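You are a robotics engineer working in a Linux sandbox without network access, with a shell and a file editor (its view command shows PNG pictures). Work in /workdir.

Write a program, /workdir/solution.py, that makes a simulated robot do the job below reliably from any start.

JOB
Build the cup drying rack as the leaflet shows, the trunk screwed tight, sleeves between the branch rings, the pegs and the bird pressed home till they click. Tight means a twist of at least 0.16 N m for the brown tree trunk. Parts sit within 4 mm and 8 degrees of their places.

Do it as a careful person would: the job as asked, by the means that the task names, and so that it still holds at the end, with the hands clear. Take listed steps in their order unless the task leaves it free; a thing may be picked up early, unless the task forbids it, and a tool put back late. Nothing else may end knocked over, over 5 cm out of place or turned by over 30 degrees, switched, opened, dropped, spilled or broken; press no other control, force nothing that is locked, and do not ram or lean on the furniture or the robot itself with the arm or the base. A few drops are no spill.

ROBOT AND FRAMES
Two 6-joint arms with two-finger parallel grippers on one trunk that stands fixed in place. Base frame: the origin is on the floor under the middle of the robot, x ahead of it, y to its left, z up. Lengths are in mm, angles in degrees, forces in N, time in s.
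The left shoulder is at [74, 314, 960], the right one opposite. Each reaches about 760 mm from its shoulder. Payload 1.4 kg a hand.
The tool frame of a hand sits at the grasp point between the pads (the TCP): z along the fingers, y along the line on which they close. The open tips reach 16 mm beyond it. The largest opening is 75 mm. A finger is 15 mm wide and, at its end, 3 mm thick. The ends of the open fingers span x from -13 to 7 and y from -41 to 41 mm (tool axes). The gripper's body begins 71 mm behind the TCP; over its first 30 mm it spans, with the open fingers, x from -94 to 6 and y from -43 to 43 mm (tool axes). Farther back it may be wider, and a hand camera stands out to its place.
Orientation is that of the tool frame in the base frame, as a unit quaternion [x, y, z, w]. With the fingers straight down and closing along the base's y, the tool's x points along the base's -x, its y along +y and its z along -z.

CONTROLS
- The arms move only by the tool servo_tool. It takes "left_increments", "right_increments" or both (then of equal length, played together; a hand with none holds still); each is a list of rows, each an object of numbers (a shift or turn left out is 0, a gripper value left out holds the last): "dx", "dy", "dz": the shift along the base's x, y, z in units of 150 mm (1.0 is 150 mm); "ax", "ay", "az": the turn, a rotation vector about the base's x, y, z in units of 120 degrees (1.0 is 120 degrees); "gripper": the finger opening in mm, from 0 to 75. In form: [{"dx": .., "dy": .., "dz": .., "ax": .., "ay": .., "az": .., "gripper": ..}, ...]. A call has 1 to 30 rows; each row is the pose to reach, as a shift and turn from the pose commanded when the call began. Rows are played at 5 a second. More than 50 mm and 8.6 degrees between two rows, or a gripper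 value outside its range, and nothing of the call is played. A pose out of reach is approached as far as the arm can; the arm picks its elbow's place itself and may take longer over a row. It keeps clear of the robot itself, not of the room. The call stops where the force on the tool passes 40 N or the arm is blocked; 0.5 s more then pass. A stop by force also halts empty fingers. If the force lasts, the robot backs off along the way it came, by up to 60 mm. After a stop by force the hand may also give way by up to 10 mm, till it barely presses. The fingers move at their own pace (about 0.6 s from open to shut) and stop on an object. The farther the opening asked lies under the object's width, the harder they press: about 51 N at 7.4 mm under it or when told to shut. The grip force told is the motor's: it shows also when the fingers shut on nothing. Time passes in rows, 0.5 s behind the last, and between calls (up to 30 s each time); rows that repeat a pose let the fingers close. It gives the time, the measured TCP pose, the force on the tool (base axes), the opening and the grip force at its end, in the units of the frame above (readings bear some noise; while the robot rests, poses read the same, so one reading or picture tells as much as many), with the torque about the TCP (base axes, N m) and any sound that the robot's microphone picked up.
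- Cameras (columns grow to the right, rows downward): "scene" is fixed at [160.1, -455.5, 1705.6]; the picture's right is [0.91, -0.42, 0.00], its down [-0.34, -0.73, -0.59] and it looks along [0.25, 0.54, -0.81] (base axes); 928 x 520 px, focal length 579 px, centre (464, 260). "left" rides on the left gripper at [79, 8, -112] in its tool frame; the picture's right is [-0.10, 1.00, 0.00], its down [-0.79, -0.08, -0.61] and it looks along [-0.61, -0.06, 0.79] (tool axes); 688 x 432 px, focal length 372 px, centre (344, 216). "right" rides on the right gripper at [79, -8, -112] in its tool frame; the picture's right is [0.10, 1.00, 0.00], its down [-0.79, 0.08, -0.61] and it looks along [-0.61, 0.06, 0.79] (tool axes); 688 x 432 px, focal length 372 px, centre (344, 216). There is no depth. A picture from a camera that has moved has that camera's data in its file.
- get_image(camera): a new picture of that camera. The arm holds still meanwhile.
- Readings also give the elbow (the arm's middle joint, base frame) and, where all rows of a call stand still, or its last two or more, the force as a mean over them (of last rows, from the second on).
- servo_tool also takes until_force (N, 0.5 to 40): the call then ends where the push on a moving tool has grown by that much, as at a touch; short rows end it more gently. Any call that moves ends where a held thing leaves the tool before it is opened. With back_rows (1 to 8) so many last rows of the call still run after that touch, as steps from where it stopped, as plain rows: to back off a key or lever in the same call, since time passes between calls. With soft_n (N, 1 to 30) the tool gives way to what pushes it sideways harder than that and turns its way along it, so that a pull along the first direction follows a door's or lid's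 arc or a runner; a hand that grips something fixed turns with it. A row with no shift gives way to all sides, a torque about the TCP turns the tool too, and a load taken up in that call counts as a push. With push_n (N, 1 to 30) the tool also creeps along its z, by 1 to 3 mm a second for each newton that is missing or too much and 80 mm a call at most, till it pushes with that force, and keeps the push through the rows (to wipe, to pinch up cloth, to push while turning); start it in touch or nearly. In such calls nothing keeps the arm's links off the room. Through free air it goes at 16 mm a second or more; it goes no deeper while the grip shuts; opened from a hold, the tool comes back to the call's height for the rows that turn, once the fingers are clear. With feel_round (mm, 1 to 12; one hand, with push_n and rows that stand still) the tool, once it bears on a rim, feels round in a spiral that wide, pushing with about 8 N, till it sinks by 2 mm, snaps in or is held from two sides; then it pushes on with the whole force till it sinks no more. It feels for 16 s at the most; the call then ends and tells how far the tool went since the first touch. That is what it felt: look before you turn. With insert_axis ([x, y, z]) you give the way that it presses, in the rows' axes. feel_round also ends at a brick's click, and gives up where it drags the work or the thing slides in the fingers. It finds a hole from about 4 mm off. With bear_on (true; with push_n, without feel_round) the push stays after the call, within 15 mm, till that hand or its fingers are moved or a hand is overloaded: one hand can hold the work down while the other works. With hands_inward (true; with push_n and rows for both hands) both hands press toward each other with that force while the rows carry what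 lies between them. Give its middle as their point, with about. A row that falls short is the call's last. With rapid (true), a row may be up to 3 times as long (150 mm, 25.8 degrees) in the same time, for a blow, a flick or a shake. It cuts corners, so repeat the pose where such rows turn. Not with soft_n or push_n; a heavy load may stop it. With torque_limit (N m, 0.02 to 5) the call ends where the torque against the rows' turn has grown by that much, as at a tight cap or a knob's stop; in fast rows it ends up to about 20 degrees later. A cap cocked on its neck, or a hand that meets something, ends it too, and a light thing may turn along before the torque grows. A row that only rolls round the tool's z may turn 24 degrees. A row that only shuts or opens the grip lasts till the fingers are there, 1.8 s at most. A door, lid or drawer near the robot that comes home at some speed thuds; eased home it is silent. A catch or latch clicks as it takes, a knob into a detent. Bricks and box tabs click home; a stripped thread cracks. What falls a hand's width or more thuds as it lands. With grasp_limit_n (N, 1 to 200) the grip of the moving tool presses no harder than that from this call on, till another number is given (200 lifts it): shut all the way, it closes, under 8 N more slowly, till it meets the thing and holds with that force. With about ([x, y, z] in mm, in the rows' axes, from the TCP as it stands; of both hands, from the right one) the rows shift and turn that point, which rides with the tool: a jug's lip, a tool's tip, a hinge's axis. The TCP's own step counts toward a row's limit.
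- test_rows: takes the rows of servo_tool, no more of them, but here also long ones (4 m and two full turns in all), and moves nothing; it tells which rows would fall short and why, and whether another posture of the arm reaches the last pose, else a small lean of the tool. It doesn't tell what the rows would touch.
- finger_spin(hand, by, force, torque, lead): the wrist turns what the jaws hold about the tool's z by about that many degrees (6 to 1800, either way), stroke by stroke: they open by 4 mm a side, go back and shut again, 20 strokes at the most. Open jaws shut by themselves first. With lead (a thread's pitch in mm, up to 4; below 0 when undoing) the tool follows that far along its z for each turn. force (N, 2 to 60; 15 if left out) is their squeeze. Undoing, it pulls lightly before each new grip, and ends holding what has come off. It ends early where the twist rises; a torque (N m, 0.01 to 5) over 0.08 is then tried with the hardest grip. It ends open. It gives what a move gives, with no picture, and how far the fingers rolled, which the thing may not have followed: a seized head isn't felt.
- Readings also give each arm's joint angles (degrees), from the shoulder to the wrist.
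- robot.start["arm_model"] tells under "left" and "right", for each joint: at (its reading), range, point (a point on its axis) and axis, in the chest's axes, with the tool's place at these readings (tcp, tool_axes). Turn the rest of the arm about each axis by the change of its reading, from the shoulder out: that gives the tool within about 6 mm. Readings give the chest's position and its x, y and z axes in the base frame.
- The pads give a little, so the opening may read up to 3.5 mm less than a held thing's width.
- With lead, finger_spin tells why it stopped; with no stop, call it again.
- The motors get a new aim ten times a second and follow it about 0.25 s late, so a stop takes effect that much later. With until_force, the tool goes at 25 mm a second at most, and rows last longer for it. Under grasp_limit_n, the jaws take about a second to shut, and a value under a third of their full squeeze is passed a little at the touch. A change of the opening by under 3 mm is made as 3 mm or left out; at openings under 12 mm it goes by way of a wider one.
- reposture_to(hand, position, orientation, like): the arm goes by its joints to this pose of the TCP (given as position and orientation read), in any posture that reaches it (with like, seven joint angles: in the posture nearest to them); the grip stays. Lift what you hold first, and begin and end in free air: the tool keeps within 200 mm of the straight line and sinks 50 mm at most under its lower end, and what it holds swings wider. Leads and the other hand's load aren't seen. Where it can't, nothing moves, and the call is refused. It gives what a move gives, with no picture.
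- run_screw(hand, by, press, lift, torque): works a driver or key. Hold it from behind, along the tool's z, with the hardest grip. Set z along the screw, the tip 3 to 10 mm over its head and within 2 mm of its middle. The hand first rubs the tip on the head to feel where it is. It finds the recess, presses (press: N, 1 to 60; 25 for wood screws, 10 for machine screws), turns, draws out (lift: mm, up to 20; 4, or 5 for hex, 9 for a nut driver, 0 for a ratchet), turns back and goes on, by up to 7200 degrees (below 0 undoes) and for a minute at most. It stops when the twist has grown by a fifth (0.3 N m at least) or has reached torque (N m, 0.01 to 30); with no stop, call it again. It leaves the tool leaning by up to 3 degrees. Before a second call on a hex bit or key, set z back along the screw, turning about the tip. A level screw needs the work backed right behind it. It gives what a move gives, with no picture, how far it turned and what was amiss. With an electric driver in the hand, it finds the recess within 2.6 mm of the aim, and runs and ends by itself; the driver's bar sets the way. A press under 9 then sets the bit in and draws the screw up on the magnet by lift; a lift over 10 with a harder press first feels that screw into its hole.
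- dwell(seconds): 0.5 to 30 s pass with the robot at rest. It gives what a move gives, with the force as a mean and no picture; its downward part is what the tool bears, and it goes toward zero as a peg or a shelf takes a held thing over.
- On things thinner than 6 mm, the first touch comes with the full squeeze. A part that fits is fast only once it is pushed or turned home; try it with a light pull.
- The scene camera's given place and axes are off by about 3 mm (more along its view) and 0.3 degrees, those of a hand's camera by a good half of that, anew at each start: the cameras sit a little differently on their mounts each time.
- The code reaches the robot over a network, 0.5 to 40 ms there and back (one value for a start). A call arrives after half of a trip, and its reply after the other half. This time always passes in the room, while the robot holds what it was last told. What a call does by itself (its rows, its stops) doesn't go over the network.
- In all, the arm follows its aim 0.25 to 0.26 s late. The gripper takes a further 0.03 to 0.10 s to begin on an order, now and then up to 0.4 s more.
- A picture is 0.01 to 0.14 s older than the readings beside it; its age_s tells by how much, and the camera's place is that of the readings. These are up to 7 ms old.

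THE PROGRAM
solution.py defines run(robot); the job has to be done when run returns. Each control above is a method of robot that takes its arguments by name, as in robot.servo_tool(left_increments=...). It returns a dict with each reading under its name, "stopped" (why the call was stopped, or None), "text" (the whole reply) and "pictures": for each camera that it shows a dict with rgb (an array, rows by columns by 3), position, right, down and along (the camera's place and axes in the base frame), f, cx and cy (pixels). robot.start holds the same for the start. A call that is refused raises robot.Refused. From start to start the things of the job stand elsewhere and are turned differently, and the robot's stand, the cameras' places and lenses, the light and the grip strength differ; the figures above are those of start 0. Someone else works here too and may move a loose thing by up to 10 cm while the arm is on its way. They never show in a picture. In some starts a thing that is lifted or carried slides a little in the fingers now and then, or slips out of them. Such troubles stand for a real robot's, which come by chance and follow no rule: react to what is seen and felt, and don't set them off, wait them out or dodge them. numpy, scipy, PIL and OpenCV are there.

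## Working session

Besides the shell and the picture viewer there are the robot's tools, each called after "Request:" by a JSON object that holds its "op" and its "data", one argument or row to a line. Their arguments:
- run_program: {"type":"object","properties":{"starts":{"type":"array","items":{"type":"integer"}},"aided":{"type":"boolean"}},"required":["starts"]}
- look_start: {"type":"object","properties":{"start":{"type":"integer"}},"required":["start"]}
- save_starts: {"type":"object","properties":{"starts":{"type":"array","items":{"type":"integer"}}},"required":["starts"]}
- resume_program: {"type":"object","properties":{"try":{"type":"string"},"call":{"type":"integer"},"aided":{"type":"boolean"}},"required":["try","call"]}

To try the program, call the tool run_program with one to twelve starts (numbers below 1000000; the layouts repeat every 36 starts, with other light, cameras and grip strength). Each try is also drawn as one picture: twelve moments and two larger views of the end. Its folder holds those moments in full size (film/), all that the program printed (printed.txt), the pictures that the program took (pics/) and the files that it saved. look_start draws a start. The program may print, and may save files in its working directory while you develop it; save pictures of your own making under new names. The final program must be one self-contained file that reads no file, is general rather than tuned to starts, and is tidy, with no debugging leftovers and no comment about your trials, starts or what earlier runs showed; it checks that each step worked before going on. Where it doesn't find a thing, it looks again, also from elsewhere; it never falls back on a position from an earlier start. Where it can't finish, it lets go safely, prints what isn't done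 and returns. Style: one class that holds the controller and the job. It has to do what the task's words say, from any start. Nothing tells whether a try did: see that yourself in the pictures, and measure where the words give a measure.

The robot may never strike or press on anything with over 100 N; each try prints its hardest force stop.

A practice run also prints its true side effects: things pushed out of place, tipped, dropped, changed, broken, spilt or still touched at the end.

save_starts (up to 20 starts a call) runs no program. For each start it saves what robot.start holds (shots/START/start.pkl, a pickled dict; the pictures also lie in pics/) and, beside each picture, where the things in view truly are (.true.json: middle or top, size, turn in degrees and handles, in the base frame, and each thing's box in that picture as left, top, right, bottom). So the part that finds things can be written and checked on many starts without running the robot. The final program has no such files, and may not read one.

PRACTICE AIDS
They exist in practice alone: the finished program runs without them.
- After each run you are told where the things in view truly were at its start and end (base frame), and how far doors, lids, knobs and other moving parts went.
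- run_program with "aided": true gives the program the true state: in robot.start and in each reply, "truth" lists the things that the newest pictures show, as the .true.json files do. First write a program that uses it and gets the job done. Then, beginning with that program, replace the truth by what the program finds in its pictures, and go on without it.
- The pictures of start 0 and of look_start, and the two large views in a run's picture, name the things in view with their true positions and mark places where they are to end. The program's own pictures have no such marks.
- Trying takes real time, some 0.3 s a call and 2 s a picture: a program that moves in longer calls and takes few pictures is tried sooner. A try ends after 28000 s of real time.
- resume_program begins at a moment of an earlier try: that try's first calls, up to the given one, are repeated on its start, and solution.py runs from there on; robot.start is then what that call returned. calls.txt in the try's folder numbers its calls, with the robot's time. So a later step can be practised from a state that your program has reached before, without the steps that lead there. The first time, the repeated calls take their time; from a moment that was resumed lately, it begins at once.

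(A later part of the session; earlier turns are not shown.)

```bash
cd /workdir; sed -n 14,135p runs/068_start1526/log.txt | cut -c1-170 | grep -v "twist -\?0.0"; sed -n 1,200p dev/geo.py
```

```text
  35 CHECKPOINT surveyed t=242
  35 gap 16.114876340800606
  35 base off [-43.99  -7.15   0.  ] -48.70112144411618
  35 gap 16.114876340800606
  35 haul left 10 of 10 tilt 5
  42 hauled, off by [ 0.2 -4.5  3.4 -1.3  0.6  4. ]
  44   miss 10 [ 0.   0.6  0.8  0.  -0.1  0. ] [-28.  52.  66.  57.   5.  63.]
  47 search base 1.00 378 [441.59 125.12 766.4    0.27  -0.05  61.27]
  47 base off [-34.59  -3.12   0.  ] -4.558795914264323
  47 haul left 5 of 5 tilt 5
  54 hauled, off by [ 3.4 -2.6  2.8 -0.1 -0.4  0.7]
  59 search base 1.00 381 [410.18 126.16 766.34   0.28  -0.07  57.87]
  59 base off [-3.18 -4.16  0.  ] -1.1593880625261193
  59 CHECKPOINT step 0 t=307
  59 plan trunk [ 575. -249.  749.] worth 15.4 margin -0.7
  59 detour margin -0.7 [386.  88.  58.]
  59 take trunk [ 575. -249.  749.] tilt 30 z 112 [ 6. 41. 79. 31.  0.  0.]
  62   seen 1.00/228 [ 3.  -2.6  1.7 -0.6 -0.2  0. ]
  65   grip 10.7 off [-0.9 -0.1 -1.4  0.  -0.1  0.2] moved [1.1 0.5 1.2]
  67   miss 10 [-0.   0.3  1.   0.   0.  -0. ] [ 4. 39. 72. 40. -2.  0.]
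  68   lifted held 1.00/128 by [-0.9  0.4 -0.5  0.2  0.1 -0. ]
  68   enter margin 9.9 [55. 52. 51. 46.  1.  2.]
  70     at [-28.7  37.5  39.4] lean 0.8 held 0.88/112 w0.88 by [ 0.7 -0.8  0.2 -0.6 -0.3  0.2] base 1.00/190 by [ 0.6 -0.5  1.6 -0.  -0.2 -0.4]
  74     at [13.8 37.8 22.1] lean 0.5 held 0.92/119 by [-0.7  0.4 -0.1  0.4  0.4 -0.2] base 1.00/170 by [-0.2 -2.3  1.2 -0.  -0.1 -0.3]
  76       lined up in 2 [ 0.2  0.3 -0.2] from 2.6 [[0.2, 0.1, -0.1], [0.1, -0.1, nan]]
  77       dropped [ 9.5 36.5 15.2]
  80     at [10.1 35.8 16.5] lean 1.2 held 0.95/123 by [-0.1 -0.1  0.  -0.1  0.   0. ] base 1.00/172 by [-1.2  1.6 -2.5  0.2  0.3  0.3]
  80   MISS trunk attempt (0.3, 0) []
  82   miss 8 [ 0.   0.5  0.6 -0.3 -0.   0.3] [53. 50. 52. 48. -1.  2.]
  85     at [15.6 36.5 19. ] lean 0.8 held 0.96/125 by [-0.3 -0.1  0.5  0.  -0.  -0. ] base 1.00/170 by [-0.3 -0.3  0.5  0.   0.   0. ]
  89     at [11.9 36.1 25.2] lean 0.3 held 0.92/119 by [-0.3 -0.   0.5  0.1 -0.  -0. ] base 1.00/167 by [-0.2  0.1 -0.4  0.   0.1  0.1]
 101       lined up in 12 [ 0.4  0.5 -0.1] from 1.0 [[0.1, nan, nan], [-0.0, 0.3, nan], [0.2, 0.0, nan], [-0.2, -0.2, nan], [-1.3, -0.0, nan], [-1.0, nan, nan], [-0.4, -0
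 102       dropped [10.  37.3 17.7]
 105   MISS trunk attempt (4, 0) [4.6, 11.4, 20.0]
 110     at [12.4 34.4 27.6] lean 0.4 held 0.98/125 by [-0.3 -0.1  0.5 -0.  -0.   0.1] base 1.00/166 by [ 0.4  1.3 -0.3  0.1  0.   0.1]
 113       lined up in 3 [ 0.3 -0.3 -0. ] from 5.4 [[0.4, 0.1, -0.0], [0.5, 0.0, nan], [0.4, nan, nan]]
 114     at [19.1 36.3 31.6] lean 1.1 held 0.94/120 by [ 0.2 -0.1  0.4  0.  -0.3  0.1] base 1.00/161 by [ 0.2 -0.2  0.1 -0.  -0.   0.1]
 118       lined up in 4 [ 0.4 -0.1 -0. ] from 0.7 [[-0.2, -0.0, nan], [0.2, nan, nan], [0.4, nan, nan], [0.1, nan, nan]]
 119       dropped [12.9 36.4 14.4]
 122     at [10.9 36.   5.5] lean 1.3 held 0.98/127 by [-0.1 -0.1  0.9 -0.1 -0.1 -0.1] base 1.00/189 by [-1.2  0.8 -1.5  0.   0.2  0. ]
 122   IN trunk attempt (0, 0) []
 126   miss 7 [ 0.1  0.2 -1.3  0.   0.  -0. ] [53. 56. 33. 60. -2.  2.]
 127   shoulder lift 36 of 85 [54. 56. 33. 61.  1.  2.] [54. 53. 31. 62.  1.  2.]
 128   CHECK trunk 1.00/101 [-0.   0.   0.3] lean 0.6 yaw -0.1 click False base 1.00/46 by [ 0.8  1.1  1.4  0.1 -0.3  0.1]
 128 screw 40.0 110.0 4.176040197567824
 131   trunk 1.00 [12.  35.9  5.5] yaw 57.4 base 1.00/106 by [-0.4 -1.8 -1.   0.   0.4 -0.2]
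 139   trunk 0.83 [13.6 35.2  4.7] yaw 57.8 base 1.00/39 by [-2.5 -1.5 -0.3 -0.2  0.1  0.5]
 145   trunk 0.83 [13.3 35.6  4. ] yaw 58.5 base 1.00/48 by [ 0.4  1.8 -0.2 -0.1  0.   0.7]
 151   trunk 0.85 [13.4 35.8  3.5] yaw 58.9 base 1.00/51 by [-0.4  0.9 -0.2 -0.   0.   0.4]
 157   trunk 0.83 [13.5 36.   3. ] yaw 58.8 base 1.00/54 by [ 0.5  0.3 -0.3  0.  -0.  -0.1]
 165   trunk 0.84 [13.3 36.1  2.7] yaw 58.8 base 1.00/52 by [ 0.7  0.2 -0.1  0.  -0.  -0. ]
 173   trunk 0.82 [13.3 35.9  2.4] yaw 58.8 base 1.00/52 by [ 0.2 -0.1 -0.2  0.  -0.   0. ]
 181   trunk 0.83 [13.2 35.9  2.3] yaw 58.6 base 1.00/56 by [ 0.6  0.  -0.1  0.  -0.1 -0.2]
 189   trunk 0.86 [13.2 35.7  2. ] yaw 58.5 base 1.00/52 by [-0.3  0.1 -0.2  0.  -0.  -0.1]
 197   trunk 0.86 [13.2 35.   1.7] yaw 61.3 base 0.96/49 by [ 4.2 -5.6 -0.1  0.  -0.   2.8]
 205   trunk 0.86 [13.3 35.8  1.3] yaw 61.7 base 1.00/65 by [ 0.5 -0.8  0.1  0.1 -0.   0.4]
 213   trunk 0.83 [13.6 35.1  0.8] yaw 65.1 base 0.97/62 by [ 2.5 -4.5  0.1  0.   0.1  3.4]
 221   trunk 0.84 [13.1 35.5  0.5] yaw 65.4 base 1.00/61 by [ 1.6 -0.9  0.1  0.  -0.   0.3]
 229   trunk 0.82 [13.2 35.6  0.1] yaw 65.5 base 1.00/65 by [-0.4 -0.2 -0.1  0.  -0.   0.1]
 233     twist 0.42 w 10.6 idle 0.08 [-4.2, -8.7, 0.0]
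 234     twist 0.34 w 10.6 idle 0.08 [-3.6, -9.6, 0.1]
 237 TROUBLE a pose is out of the right arm's reach
 237 CHECKPOINT trouble t=732
 240   miss 11 [-0.   2.8 -3.2  1.6  0.   0. ] [58. 65. 17. 72. 32. 55.]
 240   shoulder lift 40 of 40 [60. 67. 20. 71. 35. 56.] [60. 65. 17. 72. 35. 56.]
 243 search base 1.00 399 [424.2  128.99 767.87   0.26  -0.26  64.37]
 243 gap 16.114876340800606
 243 base off [-17.2   -6.99   0.  ] -7.659335607431132
 243 haul left 4 of 4 tilt 5
 251 hauled, off by [ 5.3 -4.2  0.3 -0.8 -0.9  2.7]
 253 route 3 lack -18 gap 40 [34. 40.] tried 30
 257 search base 1.00 357 [411.82 127.12 765.94   0.19   0.23  59.6 ]
 257 base off [-4.82 -5.12  0.  ] -2.8919040989268296
 257 screw 40.0 110.0 5.309733295221184
 259   miss 7 [-0.4  0.3  0.4  0.3 -0.5 -0.4] [54. 31. 82. 28.  1.  3.]
 260   trunk 0.99 [12.3 36.   0.7] yaw 59.2 base 0.99/175 by [ 2.8 -2.8  2.5  0.  -0.3 -0.4]
 268   trunk 0.85 [13.3 35.3 -0. ] yaw 59.7 base 1.00/49 by [-0.9 -1.1 -0.2 -0.1  0.1  0.5]
 269   miss 9 [ 0.1  1.8 -1.7  1.3 -0.3  0.1] [ 46.  62.  35.  62. -37. -56.]
 271     twist 0.28 w 10.6 idle 0.04 [4.9, 5.5, -0.3]
 275   miss 7 [-0.   0.3  0.9 -0.7 -0.   0. ] [ 50.  36.  72.  34. -14. -15.]
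 278 search base 1.00 395 [417.78 124.68 768.24  -0.04  -0.31  58.78]
 278 gap 16.114876340800606
 278 base off [-10.78  -2.68   0.  ] -2.0699725894166363
 278 CHECKPOINT step 1 t=821
 278 plan yellow peg [516. 384. 749.] worth 18.5 margin 13.5
 278 take yellow peg [516. 384. 749.] tilt 25 z 47 [10. 39. 96. 20.  0.  0.]
 281   seen 0.99/99 [ 0.2 -3.2  1.3  0.4  0.7 -0. ]
 284   grip 10.6 off [-0.1 -0.8 -0.2  0.5 -0.2  0. ] moved [-0.1  0.1  0.2]
 287   lifted held 0.99/67 by [ 0.5 -0.1 -1.8 -0.1 -0.2  0.1]
 287   enter margin 12.7 [-18.  38.  93.  24.  -0.  -2.]
 289     at [ 61.5 -26.5  26.5] lean 0.7 held 0.90/61 by [ 0.   0.1 -0.  -0.  -0.   0. ] base 0.94/145 by [-2.9  2.3  0.7 -0.4  0.1  0.1]
"""Builds the cup drying rack with two soft arms, guided by the cameras on the hands."""
import re
from types import SimpleNamespace

import cv2
import numpy as np
from scipy.optimize import least_squares
from scipy.spatial import ConvexHull, cKDTree
from scipy.spatial.transform import Rotation

# ---------------------------------------------------------------- rigid motions (mm, degrees)

X, Y, Z = np.eye(3)


def shift(x=0.0, y=0.0, z=0.0):
    """Translation; the arguments may be arrays."""
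    x, y, z = np.broadcast_arrays(x, y, z)
    pose = np.tile(np.eye(4), x.shape + (1, 1))
    pose[..., :3, 3] = np.stack([x, y, z], -1)
    return pose


def turn(axis, angle):
    """Rotation about the x (0), y (1) or z (2) axis; the angle may be an array."""
    angle = np.radians(angle)
    i, j = (axis + 1) % 3, (axis + 2) % 3
    pose = np.tile(np.eye(4), np.shape(angle) + (1, 1))
    pose[..., i, i] = pose[..., j, j] = np.cos(angle)
    pose[..., j, i] = np.sin(angle)
    pose[..., i, j] = -np.sin(angle)
    return pose


def to_pose(vector):
    """Pose from a shift and a rotation vector."""
    vector = np.asarray(vector, float)
    pose = shift(*np.moveaxis(vector[..., :3], -1, 0))
    pose[..., :3, :3] = Rotation.from_rotvec(vector[..., 3:], degrees=True).as_matrix()
    return pose


def to_vector(pose):
    spin = Rotation.from_matrix(pose[..., :3, :3]).as_rotvec(degrees=True)
    return np.concatenate([pose[..., :3, 3], spin], -1)


def apply(pose, points):
    points = np.asarray(points, float)
    if points.ndim == 1:
        return pose[..., :3, :3] @ points + pose[..., :3, 3]
    return points @ np.swapaxes(pose[..., :3, :3], -1, -2) + pose[..., None, :3, 3]


inv = np.linalg.inv
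norm = np.linalg.norm


def wrap(angle, period=360.0):
    return (angle + period / 2) % period - period / 2


def yaw_of(pose):
    return bearing(pose[..., 0])


def bearing(way):
    return np.degrees(np.arctan2(way[..., 1], way[..., 0]))


def lean_of(pose):
    return np.degrees(np.arccos(np.clip(pose[..., 2, 2], -1, 1)))


def upright(pose):
    """The pose with its lean taken out."""
    return shift(*pose[:3, 3]) @ turn(2, yaw_of(pose))


def hand_down(yaw, tilt=0.0):
    """Fingers down, the camera behind them as seen along the yaw, the tips tilted ahead."""
    return turn(2, yaw) @ turn(1, 180.0 - np.asarray(tilt, float))


def between(first, last, fractions):
    """Poses on the straight way from one pose to another."""
    fractions = np.asarray(fractions, float)[:, None]
    step = to_vector(inv(first) @ last)
    return first @ to_pose(fractions * step)


# ---------------------------------------------------------------- the arms

HANDS = ("left", "right")
OTHER = {"left": "right", "right": "left"}
ARM_FOOT = {"left": np.array([60.0, 300.0, 960.0]), "right": np.array([60.0, -300.0, 960.0])}
SHOULDER, UPPER_ARM, FOREARM, FOREARM_BEND, WRIST = 20.0, 264.0, 252.24, 13.76, 74.0
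TCP_OFFSET = np.array([44.0, 0.0, 166.3])
JOINT_LOW = np.array([-148.0, -88.0, 20.0, -88.0, -88.0, -118.0])
JOINT_HIGH = np.array([148.0, 118.0, 175.0, 88.0, 88.0, 118.0])


def forward(hand, joints):
    """Tool pose for joint angles: swing, shoulder, elbow, wrist pitch, wrist yaw, roll."""
    swing, shoulder, elbow, pitch, yaw, roll = np.moveaxis(np.asarray(joints, float), -1, 0)
    return (shift(*ARM_FOOT[hand]) @ turn(2, swing) @ shift(SHOULDER)
            @ turn(1, shoulder) @ shift(z=UPPER_ARM)
            @ turn(1, elbow - FOREARM_BEND) @ shift(z=FOREARM)
            @ turn(1, pitch + FOREARM_BEND) @ shift(z=WRIST)
            @ turn(0, yaw) @ turn(2, roll) @ shift(*TCP_OFFSET))


def inverse(hand, pose):
    """Joint angles for a tool pose; beyond the reach the elbow angle falls under its limit."""
    wrist = apply(pose, -TCP_OFFSET) - ARM_FOOT[hand]
    swing = np.degrees(np.arctan2(wrist[..., 1], wrist[..., 0]))
    rot = (turn(2, -swing) @ pose)[..., :3, :3]
    yaw = -np.arcsin(np.clip(rot[..., 1, 2], -1, 1))
    total = np.arctan2(rot[..., 0, 2], rot[..., 2, 2]) % (2 * np.pi)
    roll = np.arctan2(rot[..., 1, 0], rot[..., 1, 1])
    out = np.hypot(wrist[..., 0], wrist[..., 1]) - SHOULDER - WRIST * np.sin(total)
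    up = wrist[..., 2] - WRIST * np.cos(total)
    cosine = (out ** 2 + up ** 2 - UPPER_ARM ** 2 - FOREARM ** 2) / (2 * UPPER_ARM * FOREARM)
    bend = np.arccos(np.clip(cosine, -1, 1)) - np.maximum(cosine - 1, 0)
    shoulder = np.arctan2(out, up) - np.arctan2(FOREARM * np.sin(bend), UPPER_ARM + FOREARM * np.cos(bend))
    shoulder, bend, total, yaw, roll = map(np.degrees, (shoulder, bend, total, yaw, roll))
    elbow = bend + FOREARM_BEND
    return np.stack([swing, shoulder, elbow, total - shoulder - elbow, yaw, roll], -1)


def joint_room(joints):
    """Degrees left to the nearest joint limit."""
    return np.minimum(joints - JOINT_LOW, JOINT_HIGH - joints).min(-1)


def within_limits(joints):
    """The nearest joint angles that the arm may take; shoulder and wrist make up for an elbow that must bend more."""
    clipped = np.clip(joints, JOINT_LOW + 0.3, JOINT_HIGH - 0.3)
    return clipped - (clipped - joints)[..., 2:3] * (0, 0.5, 0, 0.5, 0, 0)


def jacobian(hand, joints, point=(0.0, 0.0, 0.0)):
    """Shift (mm) and turn (degrees) of a point of the tool per degree of each joint."""
    poses = forward(hand, np.vstack([joints, joints + 0.01 * np.eye(6)]))
    places = apply(poses, point)
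    spins = to_vector(poses[1:] @ inv(poses[0]))[:, 3:]
    return np.hstack([places[1:] - places[0], spins]).T / 0.01


def measured(hand, reply):
    """The joint angles that agree best with a reply's joint readings and its tool pose."""
    side = -1 if hand == "left" else 1
    joints = (np.delete(reply[hand + "_joint angles"], 2) - (0, 0, 0, 0, 90, 0)) * (side, 1, 1, 1, side, side)
    pose, guess = shift(*reply[hand + "_position"]), forward(hand, joints)
    pose[:3, :3] = Rotation.from_quat(reply[hand + "_orientation"]).as_matrix()
    weights = np.array([0.4, 0.4, 0.4, 0.6, 0.6, 0.6])
    slopes = jacobian(hand, joints) * weights[:, None]
    error = np.append(pose[:3, 3] - guess[:3, 3], to_vector(pose @ inv(guess))[3:]) * weights
    return joints + np.linalg.solve(slopes.T @ slopes + np.eye(6), slopes.T @ error)


def stepped(hand, first, last, length, angle, least=1):
    """Joint angles on the way from first to last, in steps that shift and turn the tool by no more than that."""
    poses = forward(hand, np.linspace(first, last, 5))
    steps = to_vector(inv(poses[:-1]) @ poses[1:])
    count = 4 * max(norm(steps[:, :3], axis=1).max() / length, norm(steps[:, 3:], axis=1).max() / angle)
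    return np.linspace(first, last, max(least, int(np.ceil(count))) + 1)[1:]


def raised(hand, joints, height, pull):
    """Joint angles with the tool higher and drawn in towards the arm's foot."""
    pose = forward(hand, joints)
    inward = ARM_FOOT[hand][:2] - pose[:2, 3]
    return inverse(hand, shift(*(pull * inward / norm(inward)), height) @ pose)
```

```bash
cd /workdir; ls -d runs/0[4-6]*_start* | wc -l; grep -h "TROUBLE" runs/0[4-6]*_start*/log.txt | sed 's/^ *[0-9]* TROUBLE //' | sed -E 's/(yellow peg|teal peg|hoop|holder|green ring|orange ring|pink ring|sleeve|bird|trunk)/X/' | cut -c1-80 | sort | uniq -c | sort -rn | head -30; grep -l "slipped out" runs/*/log.txt; grep -c SLID runs/06[0-8]*/log.txt | grep -v ":0" | wc -l
```

```text
162
     45 row 3 steps farther than a row can; nothing moved
     44 a pose is out of the right arm's reach
     28 the X was not where it had been
     23 the right arm stopped short (out of reach)
     19 the X did not click
     15 no X was found
      7 the left arm stopped short (out of reach)
      6 the X would not go in
      5 a pose is out of the left arm's reach
      4 the base was not where it had been
      3 the base was lost from sight
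      2 there is no clear way for the left arm
      2 the fingers missed the X
      2 the X came to stand elsewhere
      2 row 4 steps farther than a row can; nothing moved
      1 the right arm stopped short (stopped in row 6 (right hand): the held thing left 
      1 the right arm stopped short (stopped in row 1 (right hand): the arm was blocked;
      1 the left arm stopped short (stopped in row 15 (left hand): the held thing left t
      1 the left arm stopped short (stopped in row 1 (left hand): the force on the tool 
      1 the X was not seen on its stud
      1 the X slipped out
runs/039_start64/log.txt
runs/058_start1046/log.txt
13
```

```bash
cd /workdir; cat dev/kit.py; cat dev/vis.py
```

```text
# ---------------------------------------------------------------- the kit and the leaflet

TABLE, TRAY_FLOOR, TRAY_RIM, BASE_TOP = 745.0, 749.0, 762.0, 765.0
TRAYS = {"left": ("purple", np.array([146.0, 108.5])), "right": ("black", np.array([146.0, 118.5]))}
TRUNK_TOP = 172.0
TIGHT = 0.16  # N m
IN_SIGHT = 33.0  # how far the tilt may swing a part's foot towards the camera before it leaves the picture


def kind(name, hand, shape, thick, pinch, depth, tilts, *, standing=None, period=5, gap=16.0,
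         snaps=False, sides=(), slant=0.0, higher=0.0, shun=0.0):
    """A sort of part and how it is handled.

    thick: its width between the pads; gap: the further opening on the way to it.
    pinch: the least and greatest height above its foot at which it is held; higher: a second grip that much above.
    depth: how far beyond the TCP it is held; shun: how far a much tilted hand stays back from its axis.
    tilts: the least, best and greatest tilt of the hand; sides: the yaws of the hand that fit its faces.
    standing: what shows of it where it is planted in its tray; period: the turn after which it looks the same.
    snaps: whether it clicks home; slant: its lean as it is put into its place.
    """
    least, best, most = tilts
    extra, tilt, yaw = np.meshgrid(np.unique([0.0, higher]), np.arange(least, most + 1, 5.0), np.arange(0, 360, 5.0),
                                   indexing="ij")
    height = np.clip(IN_SIGHT / np.sin(np.radians(tilt + 0.1)), *pinch) + extra
    grasps = shift(z=height) @ hand_down(yaw, tilt) @ shift(-shun * ramp(tilt, 20, 35), 0, -depth)
    fits, merit = np.isin(yaw, sides), -0.04 * np.abs(tilt - best) - 0.001 * (tilt - best) ** 2 - 0.12 * extra
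    if not sides:
        limbs = shape.points[norm(shape.points[:, :2], axis=1) > thick / 2 + 4.5]
        room = hand_distance(hand, (thick, thick + gap), apply(inv(grasps), limbs)).min(-1, initial=9)
        fits, merit = room > 0.5, merit + 0.4 * np.minimum(room, 4)
    blind = inv(grasps)[..., 0, 3] - IN_SIGHT - 1
    return SimpleNamespace(name=name, hand=hand, shape=shape, standing=standing or shape, planted=bool(standing),
                           thick=thick, gap=gap, period=period, snaps=snaps, slant=slant,
                           grasps=grasps, fits=fits, merit=merit, blind=blind)


TRUNK = kind("trunk", "right", trunk_model(), 11.6, (112, 112), 0, (5, 10, 45), gap=32)
YELLOW = kind("yellow peg", "left", peg_model("yellow", 61), 11.9, (47, 47), 0, (10, 22, 45), snaps=True,
              standing=peg_model("yellow", 61, planted=True))
TEAL = kind("teal peg", "left", peg_model("teal", 106), 11.9, (58, 86), 0, (10, 20, 45), snaps=True,
            standing=peg_model("teal", 106, planted=True))
HOOP = kind("hoop", "left", hoop_model(), 12, (64, 64), 0, (0, 12, 25), standing=hoop_model(planted=True), period=180,
            sides=(90, 270))
HOLDER = kind("holder", "right", tube_model("blue", 20, 52, 17, 0.0), 40, (40, 40), 3, (0, 10, 35), slant=13.0)
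GREEN, ORANGE, PINK = (kind(colour + " ring", "right", ring_model(colour, reach), 28, (10.5, 10.5), 10.5, (0, 15, 40),
                            period=90, shun=3)
                       for colour, reach in (("green", 47.0), ("orange", 39.4), ("pink", 31.4)))
SLEEVE = kind("sleeve", "right", tube_model("brown", 11, 20, 6.4, 1.25), 22, (14, 14), 9, (0, 15, 45))
BIRD = kind("bird", "right", bird_model(), 22.4, (15, 15), 6, (0, 15, 50), period=360, snaps=True, higher=11.0)

# Each step: the part, its place on the base, the height at which it enters and the height at which it sits.
LEAFLET = ([(TRUNK, STUD, 16.0, 6.0)]
           + [(YELLOW, hole, 0.0, -11.5) for hole in YELLOW_HOLES]
           + [(TEAL, hole, 0.0, -11.5) for hole in TEAL_HOLES]
           + [(HOOP, place, 0.0, -12.0) for place in HOOP_PLACES]
           + [(HOLDER, WELL, 0.0, -12.0)]
           + [(part, STUD, TRUNK_TOP, seat) for part, seat in
              ((GREEN, 80.0), (SLEEVE, 94.0), (ORANGE, 114.0), (SLEEVE, 128.0), (PINK, 148.0), (BIRD, 162.0))])

# Where a part is landed, try after try: that far towards the camera and to the side of its place.
# From 3 mm off or more it is swept across the place.
PROBES = [(0, 0), (0, 0), (0, 0), (-1.3, 0), (1.3, 0), (0, 1.3), (0, -1.3), (-2.6, 0), (2.6, 0), (-3, 0)]
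SWEEPS = [(0.3, 0), (4, 0), (0, 0), (-3, 0), (4, 1), (4, -1), (-1.5, 0), (1.8, 0), (6, 0), (-5, 0)]

FRICTION_LAG = np.array([0.35, 1.45, 0.7, 1.25, 1.1, 0.7])  # degrees by which each joint trails its aim
STIFFNESS = np.array([80.0, 80.0, 80.0, 10.0, 10.0, 10.0])  # N m per radian
WORK_REACH = {"left": 492.0, "right": 545.0}  # how far from its foot an arm can still do its share on the base
SHOULDER_ONLY = np.eye(6)[1]
STRETCHED = 32.0  # the elbow angle under which a small shift of the tool turns the joints a long way
STAND_FRONT, STAND_TOP = 166.0, 868.0  # the plate that carries the arms


def tray_rim(hand):
    """Points along the rim of a hand's tray."""
    corners = (TRAYS[hand][1] - 3) * np.array([(1, 1), (-1, 1), (-1, -1), (1, -1)])
    flat = np.linspace(corners, np.roll(corners, 1, axis=0), 60).reshape(-1, 2)
    return np.vstack([np.column_stack([flat, np.full(len(flat), z)]) for z in (TRAY_RIM - 6, TRAY_RIM)])


def best_spin(sort, rating):
    """For each yaw of the hand on a part, the best rating among the yaws that the part's symmetry makes alike."""
    spins = rating.reshape(rating.shape[:-1] + (-1, sort.period // 5))
    return np.broadcast_to(spins.max(-2, keepdims=True), spins.shape).reshape(rating.shape).copy()


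def slanted(grasp, slant):
    """The lean of a part towards the camera's side, given the hand's pose in the part's frame."""
    side = turn(2, yaw_of(grasp))
    return side @ turn(1, slant) @ inv(side)


def see_standing(view, sort, pose):
    """The fit of a part that stands near a pose. It may lean in its hole, or be farther off than thought."""
    spin = min(4, sort.period / 30)
    best = fit(view, sort.standing, pose, spread((4, 4, 1.2), (0.6, 0.6, spin)), draws=3000)
    for start, doubt in ((best.pose, spread((2, 2, 1.2), (0.6, 0.6, spin))),
                         (pose, spread((6, 6, 2.5), (0.6, 0.6, 2 * spin))),
                         (best.pose, spread((3, 3, 1.2), (3, 3, spin)))):
        if best.score < 0.8:
            found = fit(view, sort.standing, start, doubt, draws=4000)
            found = fit(view, sort.standing, found.pose, spread((1.5, 1.5, 1.2), (0.6, 0.6, spin)))
            best = found if found.score > best.score + 0.12 else best
    return best


def between_flats(lie, doubt):
    """The pose of a part in the hand, bettered by knowing that the pads lie flat on the sides that face its x."""
    skew, variances = wrap(bearing(lie[1, :3]), 180), doubt @ doubt[5]
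    return lie @ to_pose(skew * variances / (variances[5] + 0.2 ** 2))


def yield_under(hand, joints, point, force, twist=0.0):
    """How far the joints' aims must lead for the tool to exert a force at a point and a twist about the vertical."""
    slopes = jacobian(hand, joints, point)
    return np.degrees((np.degrees(slopes[:3].T @ force) / 1000 + slopes[5] * twist) / STIFFNESS)


# ---------------------------------------------------------------- pictures

# hue, half width of the hue band (degrees), least saturation
COLOURS = {"lawn": (90, 22, 0.22), "yellow": (49, 11, 0.50), "teal": (173, 24, 0.40), "green": (110, 27, 0.40),
           "orange": (29, 13, 0.55), "brown": (33, 14, 0.52), "pink": (346, 22, 0.22), "red": (4, 14, 0.55),
           "blue": (209, 18, 0.45), "purple": (274, 24, 0.25)}
SWELL = 0.4  # pixels by which blur may swell an outline


def ramp(value, low, high):
    return np.clip((value - low) / (high - low), 0, 1)


def likeness(rgb, colour):
    """How much each pixel of a float picture looks like a named colour, from 0 to 1."""
    hue, saturation, value = np.moveaxis(cv2.cvtColor(rgb, cv2.COLOR_RGB2HSV), -1, 0)
    if colour == "white":
        return ramp(saturation, 0.50, 0.35) * ramp(value, 35, 60)
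    if colour == "black":
        return ramp(value / np.percentile(value, 92), 0.36, 0.26)
    middle, width, least = COLOURS[colour]
    return (ramp(np.abs(wrap(hue - middle)), width + 4, width - 4)
            * ramp(saturation, least - 0.08, least + 0.08) * ramp(value, 22, 42))


def make_view(picture, pose):
    """A picture with its camera's pose and lens, and a mask of what is hidden in it."""
    rgb = cv2.GaussianBlur(np.asarray(picture["rgb"], np.float32), (0, 0), 0.7)
    return SimpleNamespace(rgb=rgb, pose=pose, f=picture["f"], centre=np.array([picture["cx"], picture["cy"]]) - 0.5,
                           hidden=np.zeros(rgb.shape[:2], np.uint8))


def pixels(view, seen):
    """Pixels of points that are given in the camera's frame."""
    return view.centre + view.f * seen[..., :2] / np.maximum(seen[..., 2:], 5.0)


def project(view, points):
    return pixels(view, apply(inv(view.pose), points))


def on_level(view, pixel, z):
    """Where the rays through pixels meet the level at height z."""
    pixel = np.asarray(pixel, float)
    ray = np.concatenate([(pixel - view.centre) / view.f, np.ones(pixel.shape[:-1] + (1,))], -1) @ view.pose[:3, :3].T
    return view.pose[:3, 3] + ray * (z - view.pose[2, 3]) / np.minimum(ray[..., 2:], -1e-3)


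def paint(view, solids, pose, grow=0):
    """Mask of the pixels that solids cover."""
    mask = np.zeros(view.rgb.shape[:2], np.uint8)
    to_camera = inv(view.pose) @ pose
    for solid in solids:
        seen = apply(to_camera, solid)
        if seen[:, 2].max() > 10:
            cv2.fillConvexPoly(mask, cv2.convexHull(np.round(8 * pixels(view, seen)).astype(np.int32)), 1, shift=3)
    return cv2.dilate(mask, np.ones((2 * grow + 1, 2 * grow + 1), np.uint8)) if grow else mask


def pick_out(mask, pixel, outside):
    """A mask's values at pixels, with a stand-in for those outside the picture."""
    col, row = np.round(pixel).astype(int).T
    inside = (col >= 2) & (row >= 2) & (col < mask.shape[1] - 2) & (row < mask.shape[0] - 2)
    return np.where(inside, mask[np.where(inside, row, 0), np.where(inside, col, 0)], outside)


def outline(view, shape, pose, hidden, most=None):
    """The visible edges of a shape: points in its own frame, and their outward directions in the picture."""
    to_camera = inv(view.pose) @ pose
    points, normals = [np.empty((0, 3))], [np.empty((0, 2))]
    for solid in shape.solids:
        seen = apply(to_camera, solid)
        if seen[:, 2].min() < 15:
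            continue
        flat = pixels(view, seen)
        hull = cv2.convexHull(flat.astype(np.float32), returnPoints=False).ravel()
        following = np.roll(hull, -1)
        side = flat[following] - flat[hull]
        length = norm(side, axis=1) + 1e-9
        ends = np.cumsum(length)
        along = np.arange(1.0, ends[-1], max(2.5, ends[-1] / 200))
        k = np.searchsorted(ends, along)
        part = (1 - (ends[k] - along) / length[k])[:, None]
        points.append(solid[hull[k]] * (1 - part) + solid[following[k]] * part)
        normals.append(np.column_stack([side[k, 1], -side[k, 0]]) / length[k, None])
    points, normals = np.vstack(points), np.vstack(normals)
    if shape.solids:
        free = pick_out(paint(view, shape.solids, pose), pixels(view, apply(to_camera, points)) + 2.2 * normals, 1) == 0
        points, normals = points[free], normals[free]
    if len(shape.marks):
        spots, ways = shape.marks[:, :3], shape.marks[:, 3:]
        flat = pixels(view, apply(to_camera, spots))
        side = pixels(view, apply(to_camera, spots + 0.1 * np.cross(Z, ways))) - flat
        across = np.column_stack([side[:, 1], -side[:, 0]]) / (norm(side, axis=1, keepdims=True) + 1e-9)
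        across *= np.sign(((pixels(view, apply(to_camera, spots + 0.1 * ways)) - flat) * across).sum(1))[:, None]
        points, normals = np.vstack([points, spots]), np.vstack([normals, across])
    if hidden is None:
        return points[::1 + len(points) // most], normals[::1 + len(points) // most]
    seen = apply(to_camera, points)
    free = (pick_out(hidden, pixels(view, seen), 1) == 0) & (seen[:, 2] > 15)
    return points[free], normals[free]


def find_edges(view, flat, normals, reach, colours, keep):
    """The likeliest edges along each normal, of that point's colour: their offsets in pixels and their weights."""
    steps = np.arange(-reach - 6, reach + 3.01, 0.5)
    grid = (flat[:, None] + steps[None, :, None] * normals[:, None]).astype(np.float32)
    side = np.column_stack([normals[:, 1], -normals[:, 0]]).astype(np.float32)[:, None]
    rgb = sum(cv2.remap(view.rgb, grid + k * side, None, cv2.INTER_LINEAR, borderMode=cv2.BORDER_REPLICATE)
              for k in (-1, 0, 1)) / 3

    def at(values, distance):
        """Values that many pixels outside each candidate edge."""
        return np.roll(values, -int(2 * distance), axis=1)[:, 12:-6]

    before, here, after = (norm(at(rgb, k + 1) - at(rgb, k - 1), axis=-1) for k in (-0.5, 0, 0.5))
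    like = sum(likeness(rgb, colour) * (colours == colour)[:, None] for colour in np.unique(colours))
    colour, contrast = colours[0], here / (at(rgb, 0).mean(-1) + 25)
    # Towards its outline a glossy part takes on the tint of what is near it.
    inner = np.max([at(like, -1.5), at(like, -2.5), 0.8 * at(like, -4), 0.6 * at(like, -6)], axis=0)
    outer = at(like, 2.5)
    if colour == "teal":  # between the fingers it looks black
        inner = np.maximum(inner, 0.8 * ramp(at(rgb, -2.5).max(-1), 36, 26))
    if colour == "white":
        pale = rgb.min(-1) / (rgb.max(-1) + 5)
        inner, outer = np.maximum(inner, ramp(at(pale, -2) - at(pale, 2), 0.05, 0.15)), 0.0
    peak = (here >= before) & (here > after)
    weight = peak * contrast ** 2 / (contrast ** 2 + 0.09 ** 2) * inner * (1 - 0.5 * outer)
    offset = steps[12:-6] + 0.25 * (before - after) / np.minimum(before - 2 * here + after, -1e-6)
    best = np.argsort(-weight, axis=1)[:, :keep]
    return np.take_along_axis(offset, best, 1), np.take_along_axis(weight, best, 1)


def spread(shifts, turns, frame=np.eye(4)):
    """Doubt about a pose, as a factor of its covariance: standard shifts along and turns about the axes of a frame."""
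    factor = np.zeros((6, 6))
    factor[:3, :3], factor[3:, 3:] = frame[:3, :3] * shifts, frame[:3, :3] * turns
    factor[:3, 3:] = np.cross(frame[:3, 3], np.radians(factor[3:, 3:]).T).T
    return factor


def summed(*doubts):
    """The doubt that independent doubts add up to."""
    both = np.hstack(doubts)
    return np.linalg.cholesky(both @ both.T + 1e-9 * np.eye(6))


def rarity(normals):
    """Weights, one in all, under which the ends of a long outline count for nearly as much as its sides."""
    weights = 1 / np.sqrt((normals @ normals.T > 0.92).sum(1))
    return weights / weights.sum()


def best_guess(slope, offset, weight, range_px, draws):
    """The state that brings most of an outline onto edges. Each round draws its guesses like the best of the last."""
    slope, offset, weight = (np.float32(values) for values in (slope, offset, weight))
    dice, size = np.random.default_rng(0), slope.shape[1]
    trials = 1.3 * dice.standard_normal((draws, size))
    trials[0] = 0
    for width in np.geomspace(max(1.5, range_px / 3), 1.2, 4):
        miss = (np.float32(trials) @ slope.T)[..., None] - offset
        score = (weight * np.exp(-0.5 * (miss / np.float32(width)) ** 2)).max(-1).sum(-1) - 0.005 * (trials ** 2).sum(1)
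        best = trials[np.argsort(-score)[:24]]
        factor = np.linalg.cholesky(0.5 * np.cov(best.T) + 0.002 * np.eye(size))
        parents = best[dice.integers(12, size=draws // 2)]
        trials = np.vstack([best, parents + dice.standard_normal(parents.shape) @ factor.T])
    return best[0]


def fit(view, shape, pose, doubt, hidden=None, draws=1500):
    """Moves a shape, within the doubt about its pose, till its outline lies on the picture's edges.

    Gives the pose, the doubt left, and the outline's points that found an edge: their count, their share, and as
    score their share weighted by rarity.
    """
    hidden = view.hidden if hidden is None else hidden
    result = SimpleNamespace(pose=pose, share=0.0, score=0.0, count=0, doubt=doubt)
    doubt = np.column_stack([doubt, np.zeros(6)])  # the last unknown is how far blur swells the outline
    state, size = np.zeros(doubt.shape[1]), doubt.shape[1]
    for stage, widths in enumerate(((2.0, 1.5), (1.5, 1.0, 0.8), (0.8, 0.6, 0.6))):
        now = pose @ to_pose(doubt @ state)
        outlines = [outline(view, piece, now, hidden) for piece in [shape] + shape.insets]
        points, normals = map(np.vstack, zip(*outlines))
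        if len(points) < 12:
            return result
        colours = np.repeat([piece.colour for piece in [shape] + shape.insets], [len(some) for some, _ in outlines])
        nearby = inv(view.pose) @ pose @ to_pose((state + 0.01 * np.vstack([np.zeros(size), np.eye(size)])) @ doubt.T)
        flats = pixels(view, apply(nearby, points))
        slope = ((flats[1:] - flats[0]) * normals).sum(-1).T / 0.01
        range_px = np.median(norm(slope, axis=1))
        reach = int(np.clip(3 * range_px, 4, 30)) if stage == 0 else 4
        slope[:, -1] = SWELL
        swollen = flats[0] + SWELL * state[-1] * normals
        offset, weight = find_edges(view, swollen, normals, reach, colours, 6 if stage == 0 else 3)
        step = np.zeros(size)
        if stage == 0 and range_px > 0.7:
            some = slice(None, None, 1 + len(points) // 160)
            step = best_guess(slope[some], offset[some], weight[some] * rarity(normals[some])[:, None], range_px, draws)
        for width in widths:
            miss = offset - (slope @ step)[:, None]
            trust = weight * np.exp(-0.25 * (miss / width) ** 2)
            best = np.arange(len(miss)), trust.argmax(1)
            weights = trust[best] * min(1.0, 150 / len(points))
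            normal = slope.T @ (slope * weights[:, None]) + np.eye(size)
            step = np.linalg.solve(normal, slope.T @ (weights * offset[best]) - state)
        state = state + step
    found = (weight * (np.abs(offset - (slope @ step)[:, None]) < 1.2)).max(1) > 0.3
    return SimpleNamespace(pose=pose @ to_pose(doubt @ state), share=found.mean(), count=int(found.sum()),
                           score=found @ rarity(normals),
                           doubt=doubt[:, :-1] @ np.linalg.cholesky(inv(normal)[:-1, :-1]))


def proposals(view, shape, rests, wanted, count):
    """Poses at which a shape may rest: its outline is slid over the parts of the picture that have its colour.

    rests are the ways of resting, as poses over the origin; wanted tells which of many places count.
    """
    like = likeness(view.rgb, shape.colour) * (view.hidden == 0)
    soft = cv2.GaussianBlur(view.rgb, (0, 0), 0.8)
    level = soft.mean(-1, keepdims=True) + 25
    slopes = [cv2.Sobel(soft, cv2.CV_32F, 1 - k, k) / (4 * level) for k in (0, 1)]
    edges = np.stack([norm(np.cos(a) * slopes[0] + np.sin(a) * slopes[1], axis=-1) for a in np.arange(8) * np.pi / 8])
    edges = np.where(view.hidden, 0.3, edges ** 2 / (edges ** 2 + 0.12 ** 2)).astype(np.float32)
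    like = np.where(view.hidden, 1.0, like).astype(np.float32)
    size = np.array(like.shape[::-1])
    slides = np.stack(np.meshgrid(*[np.arange(-24, 25, 2)] * 2), -1).reshape(-1, 2)
    cells = cv2.resize(like * (view.hidden == 0), tuple(size // 40), interpolation=cv2.INTER_AREA)
    middle, found = shape.points.mean(0), []
    for cell in np.argwhere(cells > 0.02):
        seed = (cell[::-1] + 0.5) * size / (size // 40)
        for rest in rests:
            centre = apply(rest, middle)
            places = on_level(view, seed + slides, centre[2]) - centre
            allowed = wanted(places + centre)
            if not allowed.any():
                continue
            pose = shift(*places[len(slides) // 2]) @ rest
            points, normals = outline(view, shape, pose, None, 70)
            if len(points) < 20:
                continue
            flat = project(view, apply(pose, points))
            way = np.round(np.arctan2(normals[:, 1], normals[:, 0]) * 8 / np.pi).astype(int) % 8
            on, within, without = (np.round(flat + k * normals + slides[:, None]).astype(int) for k in (0, -2.5, 3))
            inside = ((on > 3) & (on < size - 4)).all(-1)
            on, within, without = (np.clip(spots, 0, size - 1) for spots in (on, within, without))
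            score = edges[way, on[..., 1], on[..., 0]] * like[within[..., 1], within[..., 0]]
            if shape.colour != "white":
                score *= 1 - 0.5 * like[without[..., 1], without[..., 0]]
            score = np.where(inside, score, 0.15).mean(1) * allowed
            found.append((score.max(), shift(*places[score.argmax()]) @ rest))
    chosen = []
    for score, pose in sorted(found, key=lambda entry: -entry[0]):
        if score > 0.25 and len(chosen) < count and all(
                norm(to_vector(inv(pose) @ other) * (1, 1, 1, 0.3, 0.3, 0.3)) > 8 for other in chosen):
            chosen.append(pose)
    return chosen


def top_down(view, values, z, xs, ys):
    """A map of picture values on the level z; 0 where that is hidden or out of view."""
    grid = np.stack([*np.meshgrid(xs, ys), np.full((len(ys), len(xs)), z)], -1)
    flat = project(view, grid).astype(np.float32)
    return cv2.remap(np.where(view.hidden, 0, values).astype(np.float32), flat, None, cv2.INTER_LINEAR)


def best_rectangle(chart, xs, ys, half, yaws):
    """The place and yaw at which a rectangle covers the largest sum of a map."""
    cell, best = xs[1] - xs[0], (-np.inf, None)
    span = np.arange(-int(norm(half) / cell) - 1, int(norm(half) / cell) + 2) * cell
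    grid = np.stack([*np.meshgrid(span, span), np.zeros((len(span),) * 2)], -1)
    for yaw in yaws:
        inside = ramp(half - np.abs(apply(turn(2, -yaw), grid)[..., :2]), -cell / 2, cell / 2).prod(-1)
        _, score, _, (col, row) = cv2.minMaxLoc(cv2.filter2D(chart, -1, inside, borderType=cv2.BORDER_CONSTANT))
        if score > best[0]:
            best = score, shift(xs[col], ys[row]) @ turn(2, yaw)
    return best[0] * cell ** 2 / (4 * half.prod()), best[1]
```

```bash
cd /workdir; for d in runs/039_start64 runs/058_start1046; do echo == $d; grep -n -B12 -A25 "slipped out" $d/log.txt | cut -c1-200 | head -70; done; grep -n -B8 -A8 "held thing left" runs/0[4-6]*/log.txt | cut -c1-220 | head -90
```

```text
== runs/039_start64
489-1010       lined up in 2 [ 0.4 -0.1 -0.2] from 1.3 [[nan, -0.2, nan], [nan, -0.1, nan]]
490-1011       dropped [ 15.6  35.8 179.8]
491-1014     at [ 15.9  35.9 180.7] lean 0.6 held 0.11/18 w0.14 w0.15 w0.16 w0.15 w0.21 w0.10 w0.17 by [-10.1   4.    5.6  -0.5   0.1   1. ] sw -0.2 base 0.00/0 tru 0.90/18 gre 0.05/3 sle 0.00/0 ora 0
492-1014   MISS pink ring 5
493-1019     at [ 14.2  32.5 178.4] lean 0.3 held 0.09/15 w0.20 w0.11 w0.19 w0.13 w0.16 w0.15 w0.26 by [-17.5   7.6   9.7  -0.7   0.3   1. ] sw -0.4 base 0.00/0 tru 1.00/20 gre 0.10/12 sle 0.00/0 ora 
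494-1021       lined up in 2 [-0.5 -0.3  0.1] from 2.5 [[0.2, 0.2, nan], [-0.1, nan, nan]]
495-1022       dropped [ 13.3  34.  170.7]
496-1025     at [  2.8  32.2 151.5] lean 4.7 held 0.09/15 w0.23 w0.17 w0.25 w0.15 w0.24 w0.23 w0.23 by [-17.9   7.2   9.7  -0.3   0.1  -0.4] sw -0.1 base 0.59/26 tru 0.12/3 gre 0.10/22 sle 0.94/29 ora
497-1025   MISS pink ring 6
498-1030     at [ 14.4  38.3 179.4] lean 0.7 held 0.05/9 w0.16 w0.14 w0.15 w0.10 w0.19 w0.14 w0.16 by [-11.3   4.6   6.1  -0.3   0.2   0.1] sw 0.0 base 0.00/0 tru 1.00/15 gre 0.08/5 sle 0.00/0 ora 0.9
499-1032       lined up in 2 [-0.  -0.1  0.1] from 1.3 [[-0.0, 0.1, nan], [nan, -0.1, nan]]
500-1033       dropped [ 14.9  37.9 172.3]
501:1036 TROUBLE the pink ring slipped out
502-1036 CHECKPOINT trouble t=2583
503-1039 NEWS heard: thud, thud
504-1040 search base 1.00 138 [395.38 127.96 765.6   -0.02   0.22  52.01]
505-1052 TROUBLE no pink ring was found
506-1052 CHECKPOINT trouble t=2607
507-1056 search base 1.00 140 [395.01 129.83 766.21  -0.11  -0.08  52.17]
508-1068 TROUBLE no pink ring was found
509-1068 CHECKPOINT trouble t=2626
510-1068 GAVE UP 18
511-1068 CHECKPOINT step 19 t=2626
512-1068 plan bird [ 363. -203.  749.] worth 6.3 margin 3.2
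513-1068 take bird [ 363. -203.  749.] tilt 40 z 18 [ 31.  35. 115.  43.  38. 110.]
514-1070   seen 0.89/108 [ 2.2  0.9 -1.  -0.  -0.1 -0.9]
515-1073   grip 21.8 off [-0.2 -0.7 -0.2  0.1 -0.2 -0.2] moved [ 0.  -0.5  0.4]
516-1076   lifted held 0.57/26 w0.88 SLID by [ 0.9 -0.7  3.3 -1.6  2.2  2.8] sw 0.2
517-1076   enter margin 5.4 [ 50.  43.  58.  45. -28. -36.]
518-1079     at [ 14.5  30.1 191.1] lean 1.0 held 0.56/23 w0.67 w0.71 w0.65 w0.63 w0.61 w0.67 w0.58 by [ 0.1  0.3  0.1 -0.  -0.3  0.6] sw 0.0 base 0.00/0 tru 0.98/41 gre 0.00/0 sle 0.00/0 ora 0.04/7 s
519-1083     at [ 19.   47.1 173.3] lean 4.0 held 0.46/19 w0.78 SLID by [ 7.2  9.  -3.3  1.7 -4.  -3. ] sw -0.3 base 0.00/0 tru 1.00/32 gre 0.00/0 sle 0.00/0 ora 0.08/18 sle 0.15/18 by [-0.7 -2.6 -0.5
520-1088       lined up in 5 [ 0.5 -0.2 -0.3] from 12.2 [[0.1, -0.6, 0.0], [0.0, -0.4, nan], [nan, -0.4, nan], [nan, -0.3, nan], [nan, -0.1, nan]]
521-1089     at [ 14.1  36.8 166.8] lean 3.8 held 0.71/30 w0.71 w0.76 w0.68 w0.68 w0.61 w0.71 w0.73 by [ 0.5  0.4 -0.2  0.  -0.5  0.5] sw -0.2 base 0.00/0 tru 0.00/0 gre 0.03/4 sle 0.43/15 ora 0.37/93
522-1089 TROUBLE the base was lost from sight
523-1089 CHECKPOINT trouble t=2659
524-1093 search base 0.65 59 [344.04  64.97 766.45  -2.38  -0.8   52.2 ]
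525-1095 search base 0.99 90 [396.57 126.63 765.16  -0.16   0.28  51.99]
526-1095   enter margin 4.8 [ 49.  49.  44.  59. -28. -40.]
== runs/058_start1046
1- 239 CHECKPOINT step 2 t=312
2- 239   enter margin 14.1 [-43.  50.  71.  34.  -1.  -2.]
3: 241 TROUBLE the yellow peg slipped out
4- 241 CHECKPOINT trouble t=314
5- 246 search base 1.00 319 [369.82 -76.44 765.35   0.11   0.18  33.57]
6- 246 gap 12.073249397325696
7- 246 base off [ 0.18 -5.56  0.  ] 3.519672684260229
8- 246 plan yellow peg [540. 222. 749.] worth 18.3 margin 9.2
9- 246 take yellow peg [540. 222. 749.] tilt 25 z 47 [-10.  44.  88.  24.  -4.  -9.]
10- 248   seen 1.00/100 [ 3.7 -3.   0.5  0.3  0.2  0. ]
11- 253   grip 10.8 off [ 4.2  0.4  2.1 -0.3  0.4  0. ] moved [-0.1 -1.1  0.1]
12- 256   lifted held 0.88/51 w1.00 SLID by [ 6.1 -0.2 -4.3 -0.1 -4.6  0. ]
13- 256   enter margin 15.8 [-43.  53.  66.  41.  -1.  -2.]
14- 258     at [ 63.5 -18.5  26.8] lean 0.7 held 0.94/50 by [ 0.1  0.   0.1  0.  -0.1 -0. ] base 0.97/185 by [ 2.9 -1.9  0.  -0.4  0.   0.4]
15- 262     at [ 71.1 -25.3  11.1] lean 0.4 held 0.89/48 by [-0.6 -0.   0.6 -0.2  0.7  0.2] base 0.94/160 by [-0.5 -0.1 -0.3 -0.  -0.1 -0. ]
16- 265       lined up in 3 [ 0.2  0.5 -0.2] from 1.2 [[0.6, nan, -0.1], [0.4, 0.1, nan], [-0.2, 0.1, nan]]
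17- 266       dropped [ 69.8 -18.6  -3.8]
18- 269     at [ 69.2 -19.3  -3.5] lean 0.4 held 0.76/29 w0.76 by [ 0.9 -0.  -0.1  0.2 -1.3 -0.2] base 0.95/158 by [ 0.7  1.3 -1.8  0.3 -0.3  0.1]
19- 271   MISS yellow peg attempt (0, 0) []
20- 277     at [ 70.7 -24.2  11.4] lean 0.5 held 0.87/48 by [ 2.  -0.2 -3.  -0.2  1.6  0.2] base 0.98/162 by [-0.   0.4  0.4 -0.1  0.  -0.1]
21- 277       lined up in 0 [ 0.2  0.1 -0.4] from 0.3 []
22- 278       dropped [ 70.  -19.4  -1.1]
23- 281     at [ 69.9 -20.5  -5.5] lean 1.6 held 0.85/33 by [ 3.2 -0.2 -3.   0.1 -0.3 -0.1] base 0.96/154 by [ 0.7  1.3 -2.   0.4 -0.3  0.2]
24- 282 NEWS heard: snap
25- 284   IN yellow peg attempt (0, 0) []
26- 287   CHECK yellow peg 0.91/90 [ 0.  -0.3  3.1] lean 0.5 yaw 0.4 click True base 0.99/149 by [ 0.6 -0.9  0.7 -0.3 -0.   0.1]
27- 287 CHECKPOINT step 3 t=372
28- 287 plan yellow peg [541. 169. 749.] worth 17.9 margin 9.5
runs/041_start57/log.txt-340- 624   CHECK holder 0.85/104 [0.4 0.5 0.6] lean 0.4 yaw -0.1 click False base 1.00/83 by [-2.2  1.1  0.3  0.   0.2  0.4]
runs/041_start57/log.txt-341- 624 CHECKPOINT step 14 t=1197
runs/041_start57/log.txt-342- 624 plan green ring [ 606. -141.  749.] worth 16.8 margin 9.2
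runs/041_start57/log.txt-343- 624 take green ring [ 606. -141.  749.] tilt 30 z 21 [19. 65. 55. 36. 19. 36.]
runs/041_start57/log.txt-344- 626   seen 0.97/411 [-4.5  0.8  0.2 -0.8  0.1 -0.3]
runs/041_start57/log.txt-345- 629   grip 24.8 off [-3.2  2.2 -3.3 -0.3 -0.2  0. ] moved [-0.4 -0.1  0. ]
runs/041_start57/log.txt-346- 632   lifted held 0.96/289 by [-0.6  2.   0.5 -0.1 -0.  -0.5] sw -0.3
runs/041_start57/log.txt-347- 632   enter margin 8.5 [49. 43. 52. 54. -0. -0.]
runs/041_start57/log.txt:348: 633 NEWS heard: thud stopped in row 6 (right hand): the held thing left the tool; the commanded pose is now the measured one
runs/041_start57/log.txt-349- 633 STOP lead [ 29.2  10.3 -30.7  15.7 -20.5 -37.2] [-3.1, -1.5, -1.3]
runs/041_start57/log.txt:350: 633 TROUBLE the right arm stopped short (stopped in row 6 (right hand): the held thing left the tool; the commanded pose is now the measured one)
runs/041_start57/log.txt-351- 633 CHECKPOINT trouble t=1209
runs/041_start57/log.txt-352- 636 search base 1.00 116 [429.12  71.58 767.23   0.34   0.45  49.14]
runs/041_start57/log.txt-353- 638 plan green ring [ 558. -158.  749.] worth 16.8 margin 9.2
runs/041_start57/log.txt-354- 638 take green ring [ 558. -158.  749.] tilt 30 z 21 [19. 52. 80. 24. 19. 36.]
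runs/041_start57/log.txt-355- 640   seen 0.96/331 [ 0.8 -1.9  0.6 -0.7  0.3 -0.4]
runs/041_start57/log.txt-356- 643   grip 26.7 off [-1.4  0.3 -1.4  0.   0.1 -0. ] moved [-0.2 -0.1  0.3]
runs/041_start57/log.txt-357- 646   lifted held 0.96/262 by [-0.5  1.3  0.2  0.1 -0.   0.3] sw -0.3
runs/041_start57/log.txt-358- 646   enter margin 8.2 [49. 44. 51. 55.  0.  0.]
--
runs/057_start1046/log.txt-105- 229   CHECK yellow peg 0.94/96 [-0.1 -0.   0.3] lean 0.7 yaw 0.1 click True base 0.94/120 by [ 1.9 -0.5  1.4 -0.4  0.   0. ]
runs/057_start1046/log.txt-106- 229 CHECKPOINT step 2 t=550
runs/057_start1046/log.txt-107- 229 plan yellow peg [541. 116. 749.] worth 18.4 margin 9.8
runs/057_start1046/log.txt-108- 229 take yellow peg [541. 116. 749.] tilt 25 z 47 [-21.  50.  77.  28.  -3.  -6.]
runs/057_start1046/log.txt-109- 232   seen 1.00/101 [ 1.7  2.5  0.7  0.6  0.1 -0. ]
runs/057_start1046/log.txt-110- 235   grip 10.5 off [-1.  -0.2 -0.7 -0.  -0.3 -0.1] moved [0.2 0.5 0.7]
runs/057_start1046/log.txt-111- 238   lifted held 0.97/67 by [ 0.5 -0.4 -0.  -0.4 -0.6  0.1]
runs/057_start1046/log.txt-112- 238   enter margin 14.1 [-43.  49.  73.  32.  -1.  -2.]
runs/057_start1046/log.txt:113: 239 NEWS stopped in row 15 (left hand): the held thing left the tool; the commanded pose is now the measured one
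runs/057_start1046/log.txt-114- 239 STOP lead [ 0.   1.5  1.  -1.5  1.   0.8] [-0.4, 0.2, 2.1]
runs/057_start1046/log.txt:115: 239 TROUBLE the left arm stopped short (stopped in row 15 (left hand): the held thing left the tool; the commanded pose is now the measured one)
runs/057_start1046/log.txt-116- 239 CHECKPOINT trouble t=572
runs/057_start1046/log.txt-117- 243 search base 1.00 314 [369.89 -76.22 765.78  -0.05   0.1   33.61]
runs/057_start1046/log.txt-118- 243 gap 12.073249397325696
runs/057_start1046/log.txt-119- 243 base off [ 0.11 -5.78  0.  ] 3.4791702429848215
runs/057_start1046/log.txt-120- 243 plan yellow peg [540. 222. 749.] worth 18.3 margin 9.2
runs/057_start1046/log.txt-121- 243 take yellow peg [540. 222. 749.] tilt 25 z 47 [-10.  44.  88.  24.  -4.  -9.]
runs/057_start1046/log.txt-122- 245   seen 1.00/100 [ 3.9 -2.5  0.3  0.4  0.1  0. ]
runs/057_start1046/log.txt-123- 250   grip 10.8 off [ 5.4  0.1  2.9 -0.2  0.5  0.1] moved [-0.1 -0.6  0. ]
--
runs/067_start1533/log.txt:1:  53 NEWS stopped in row 2 (left hand): the held thing left the tool; the commanded pose is now the measured one
```

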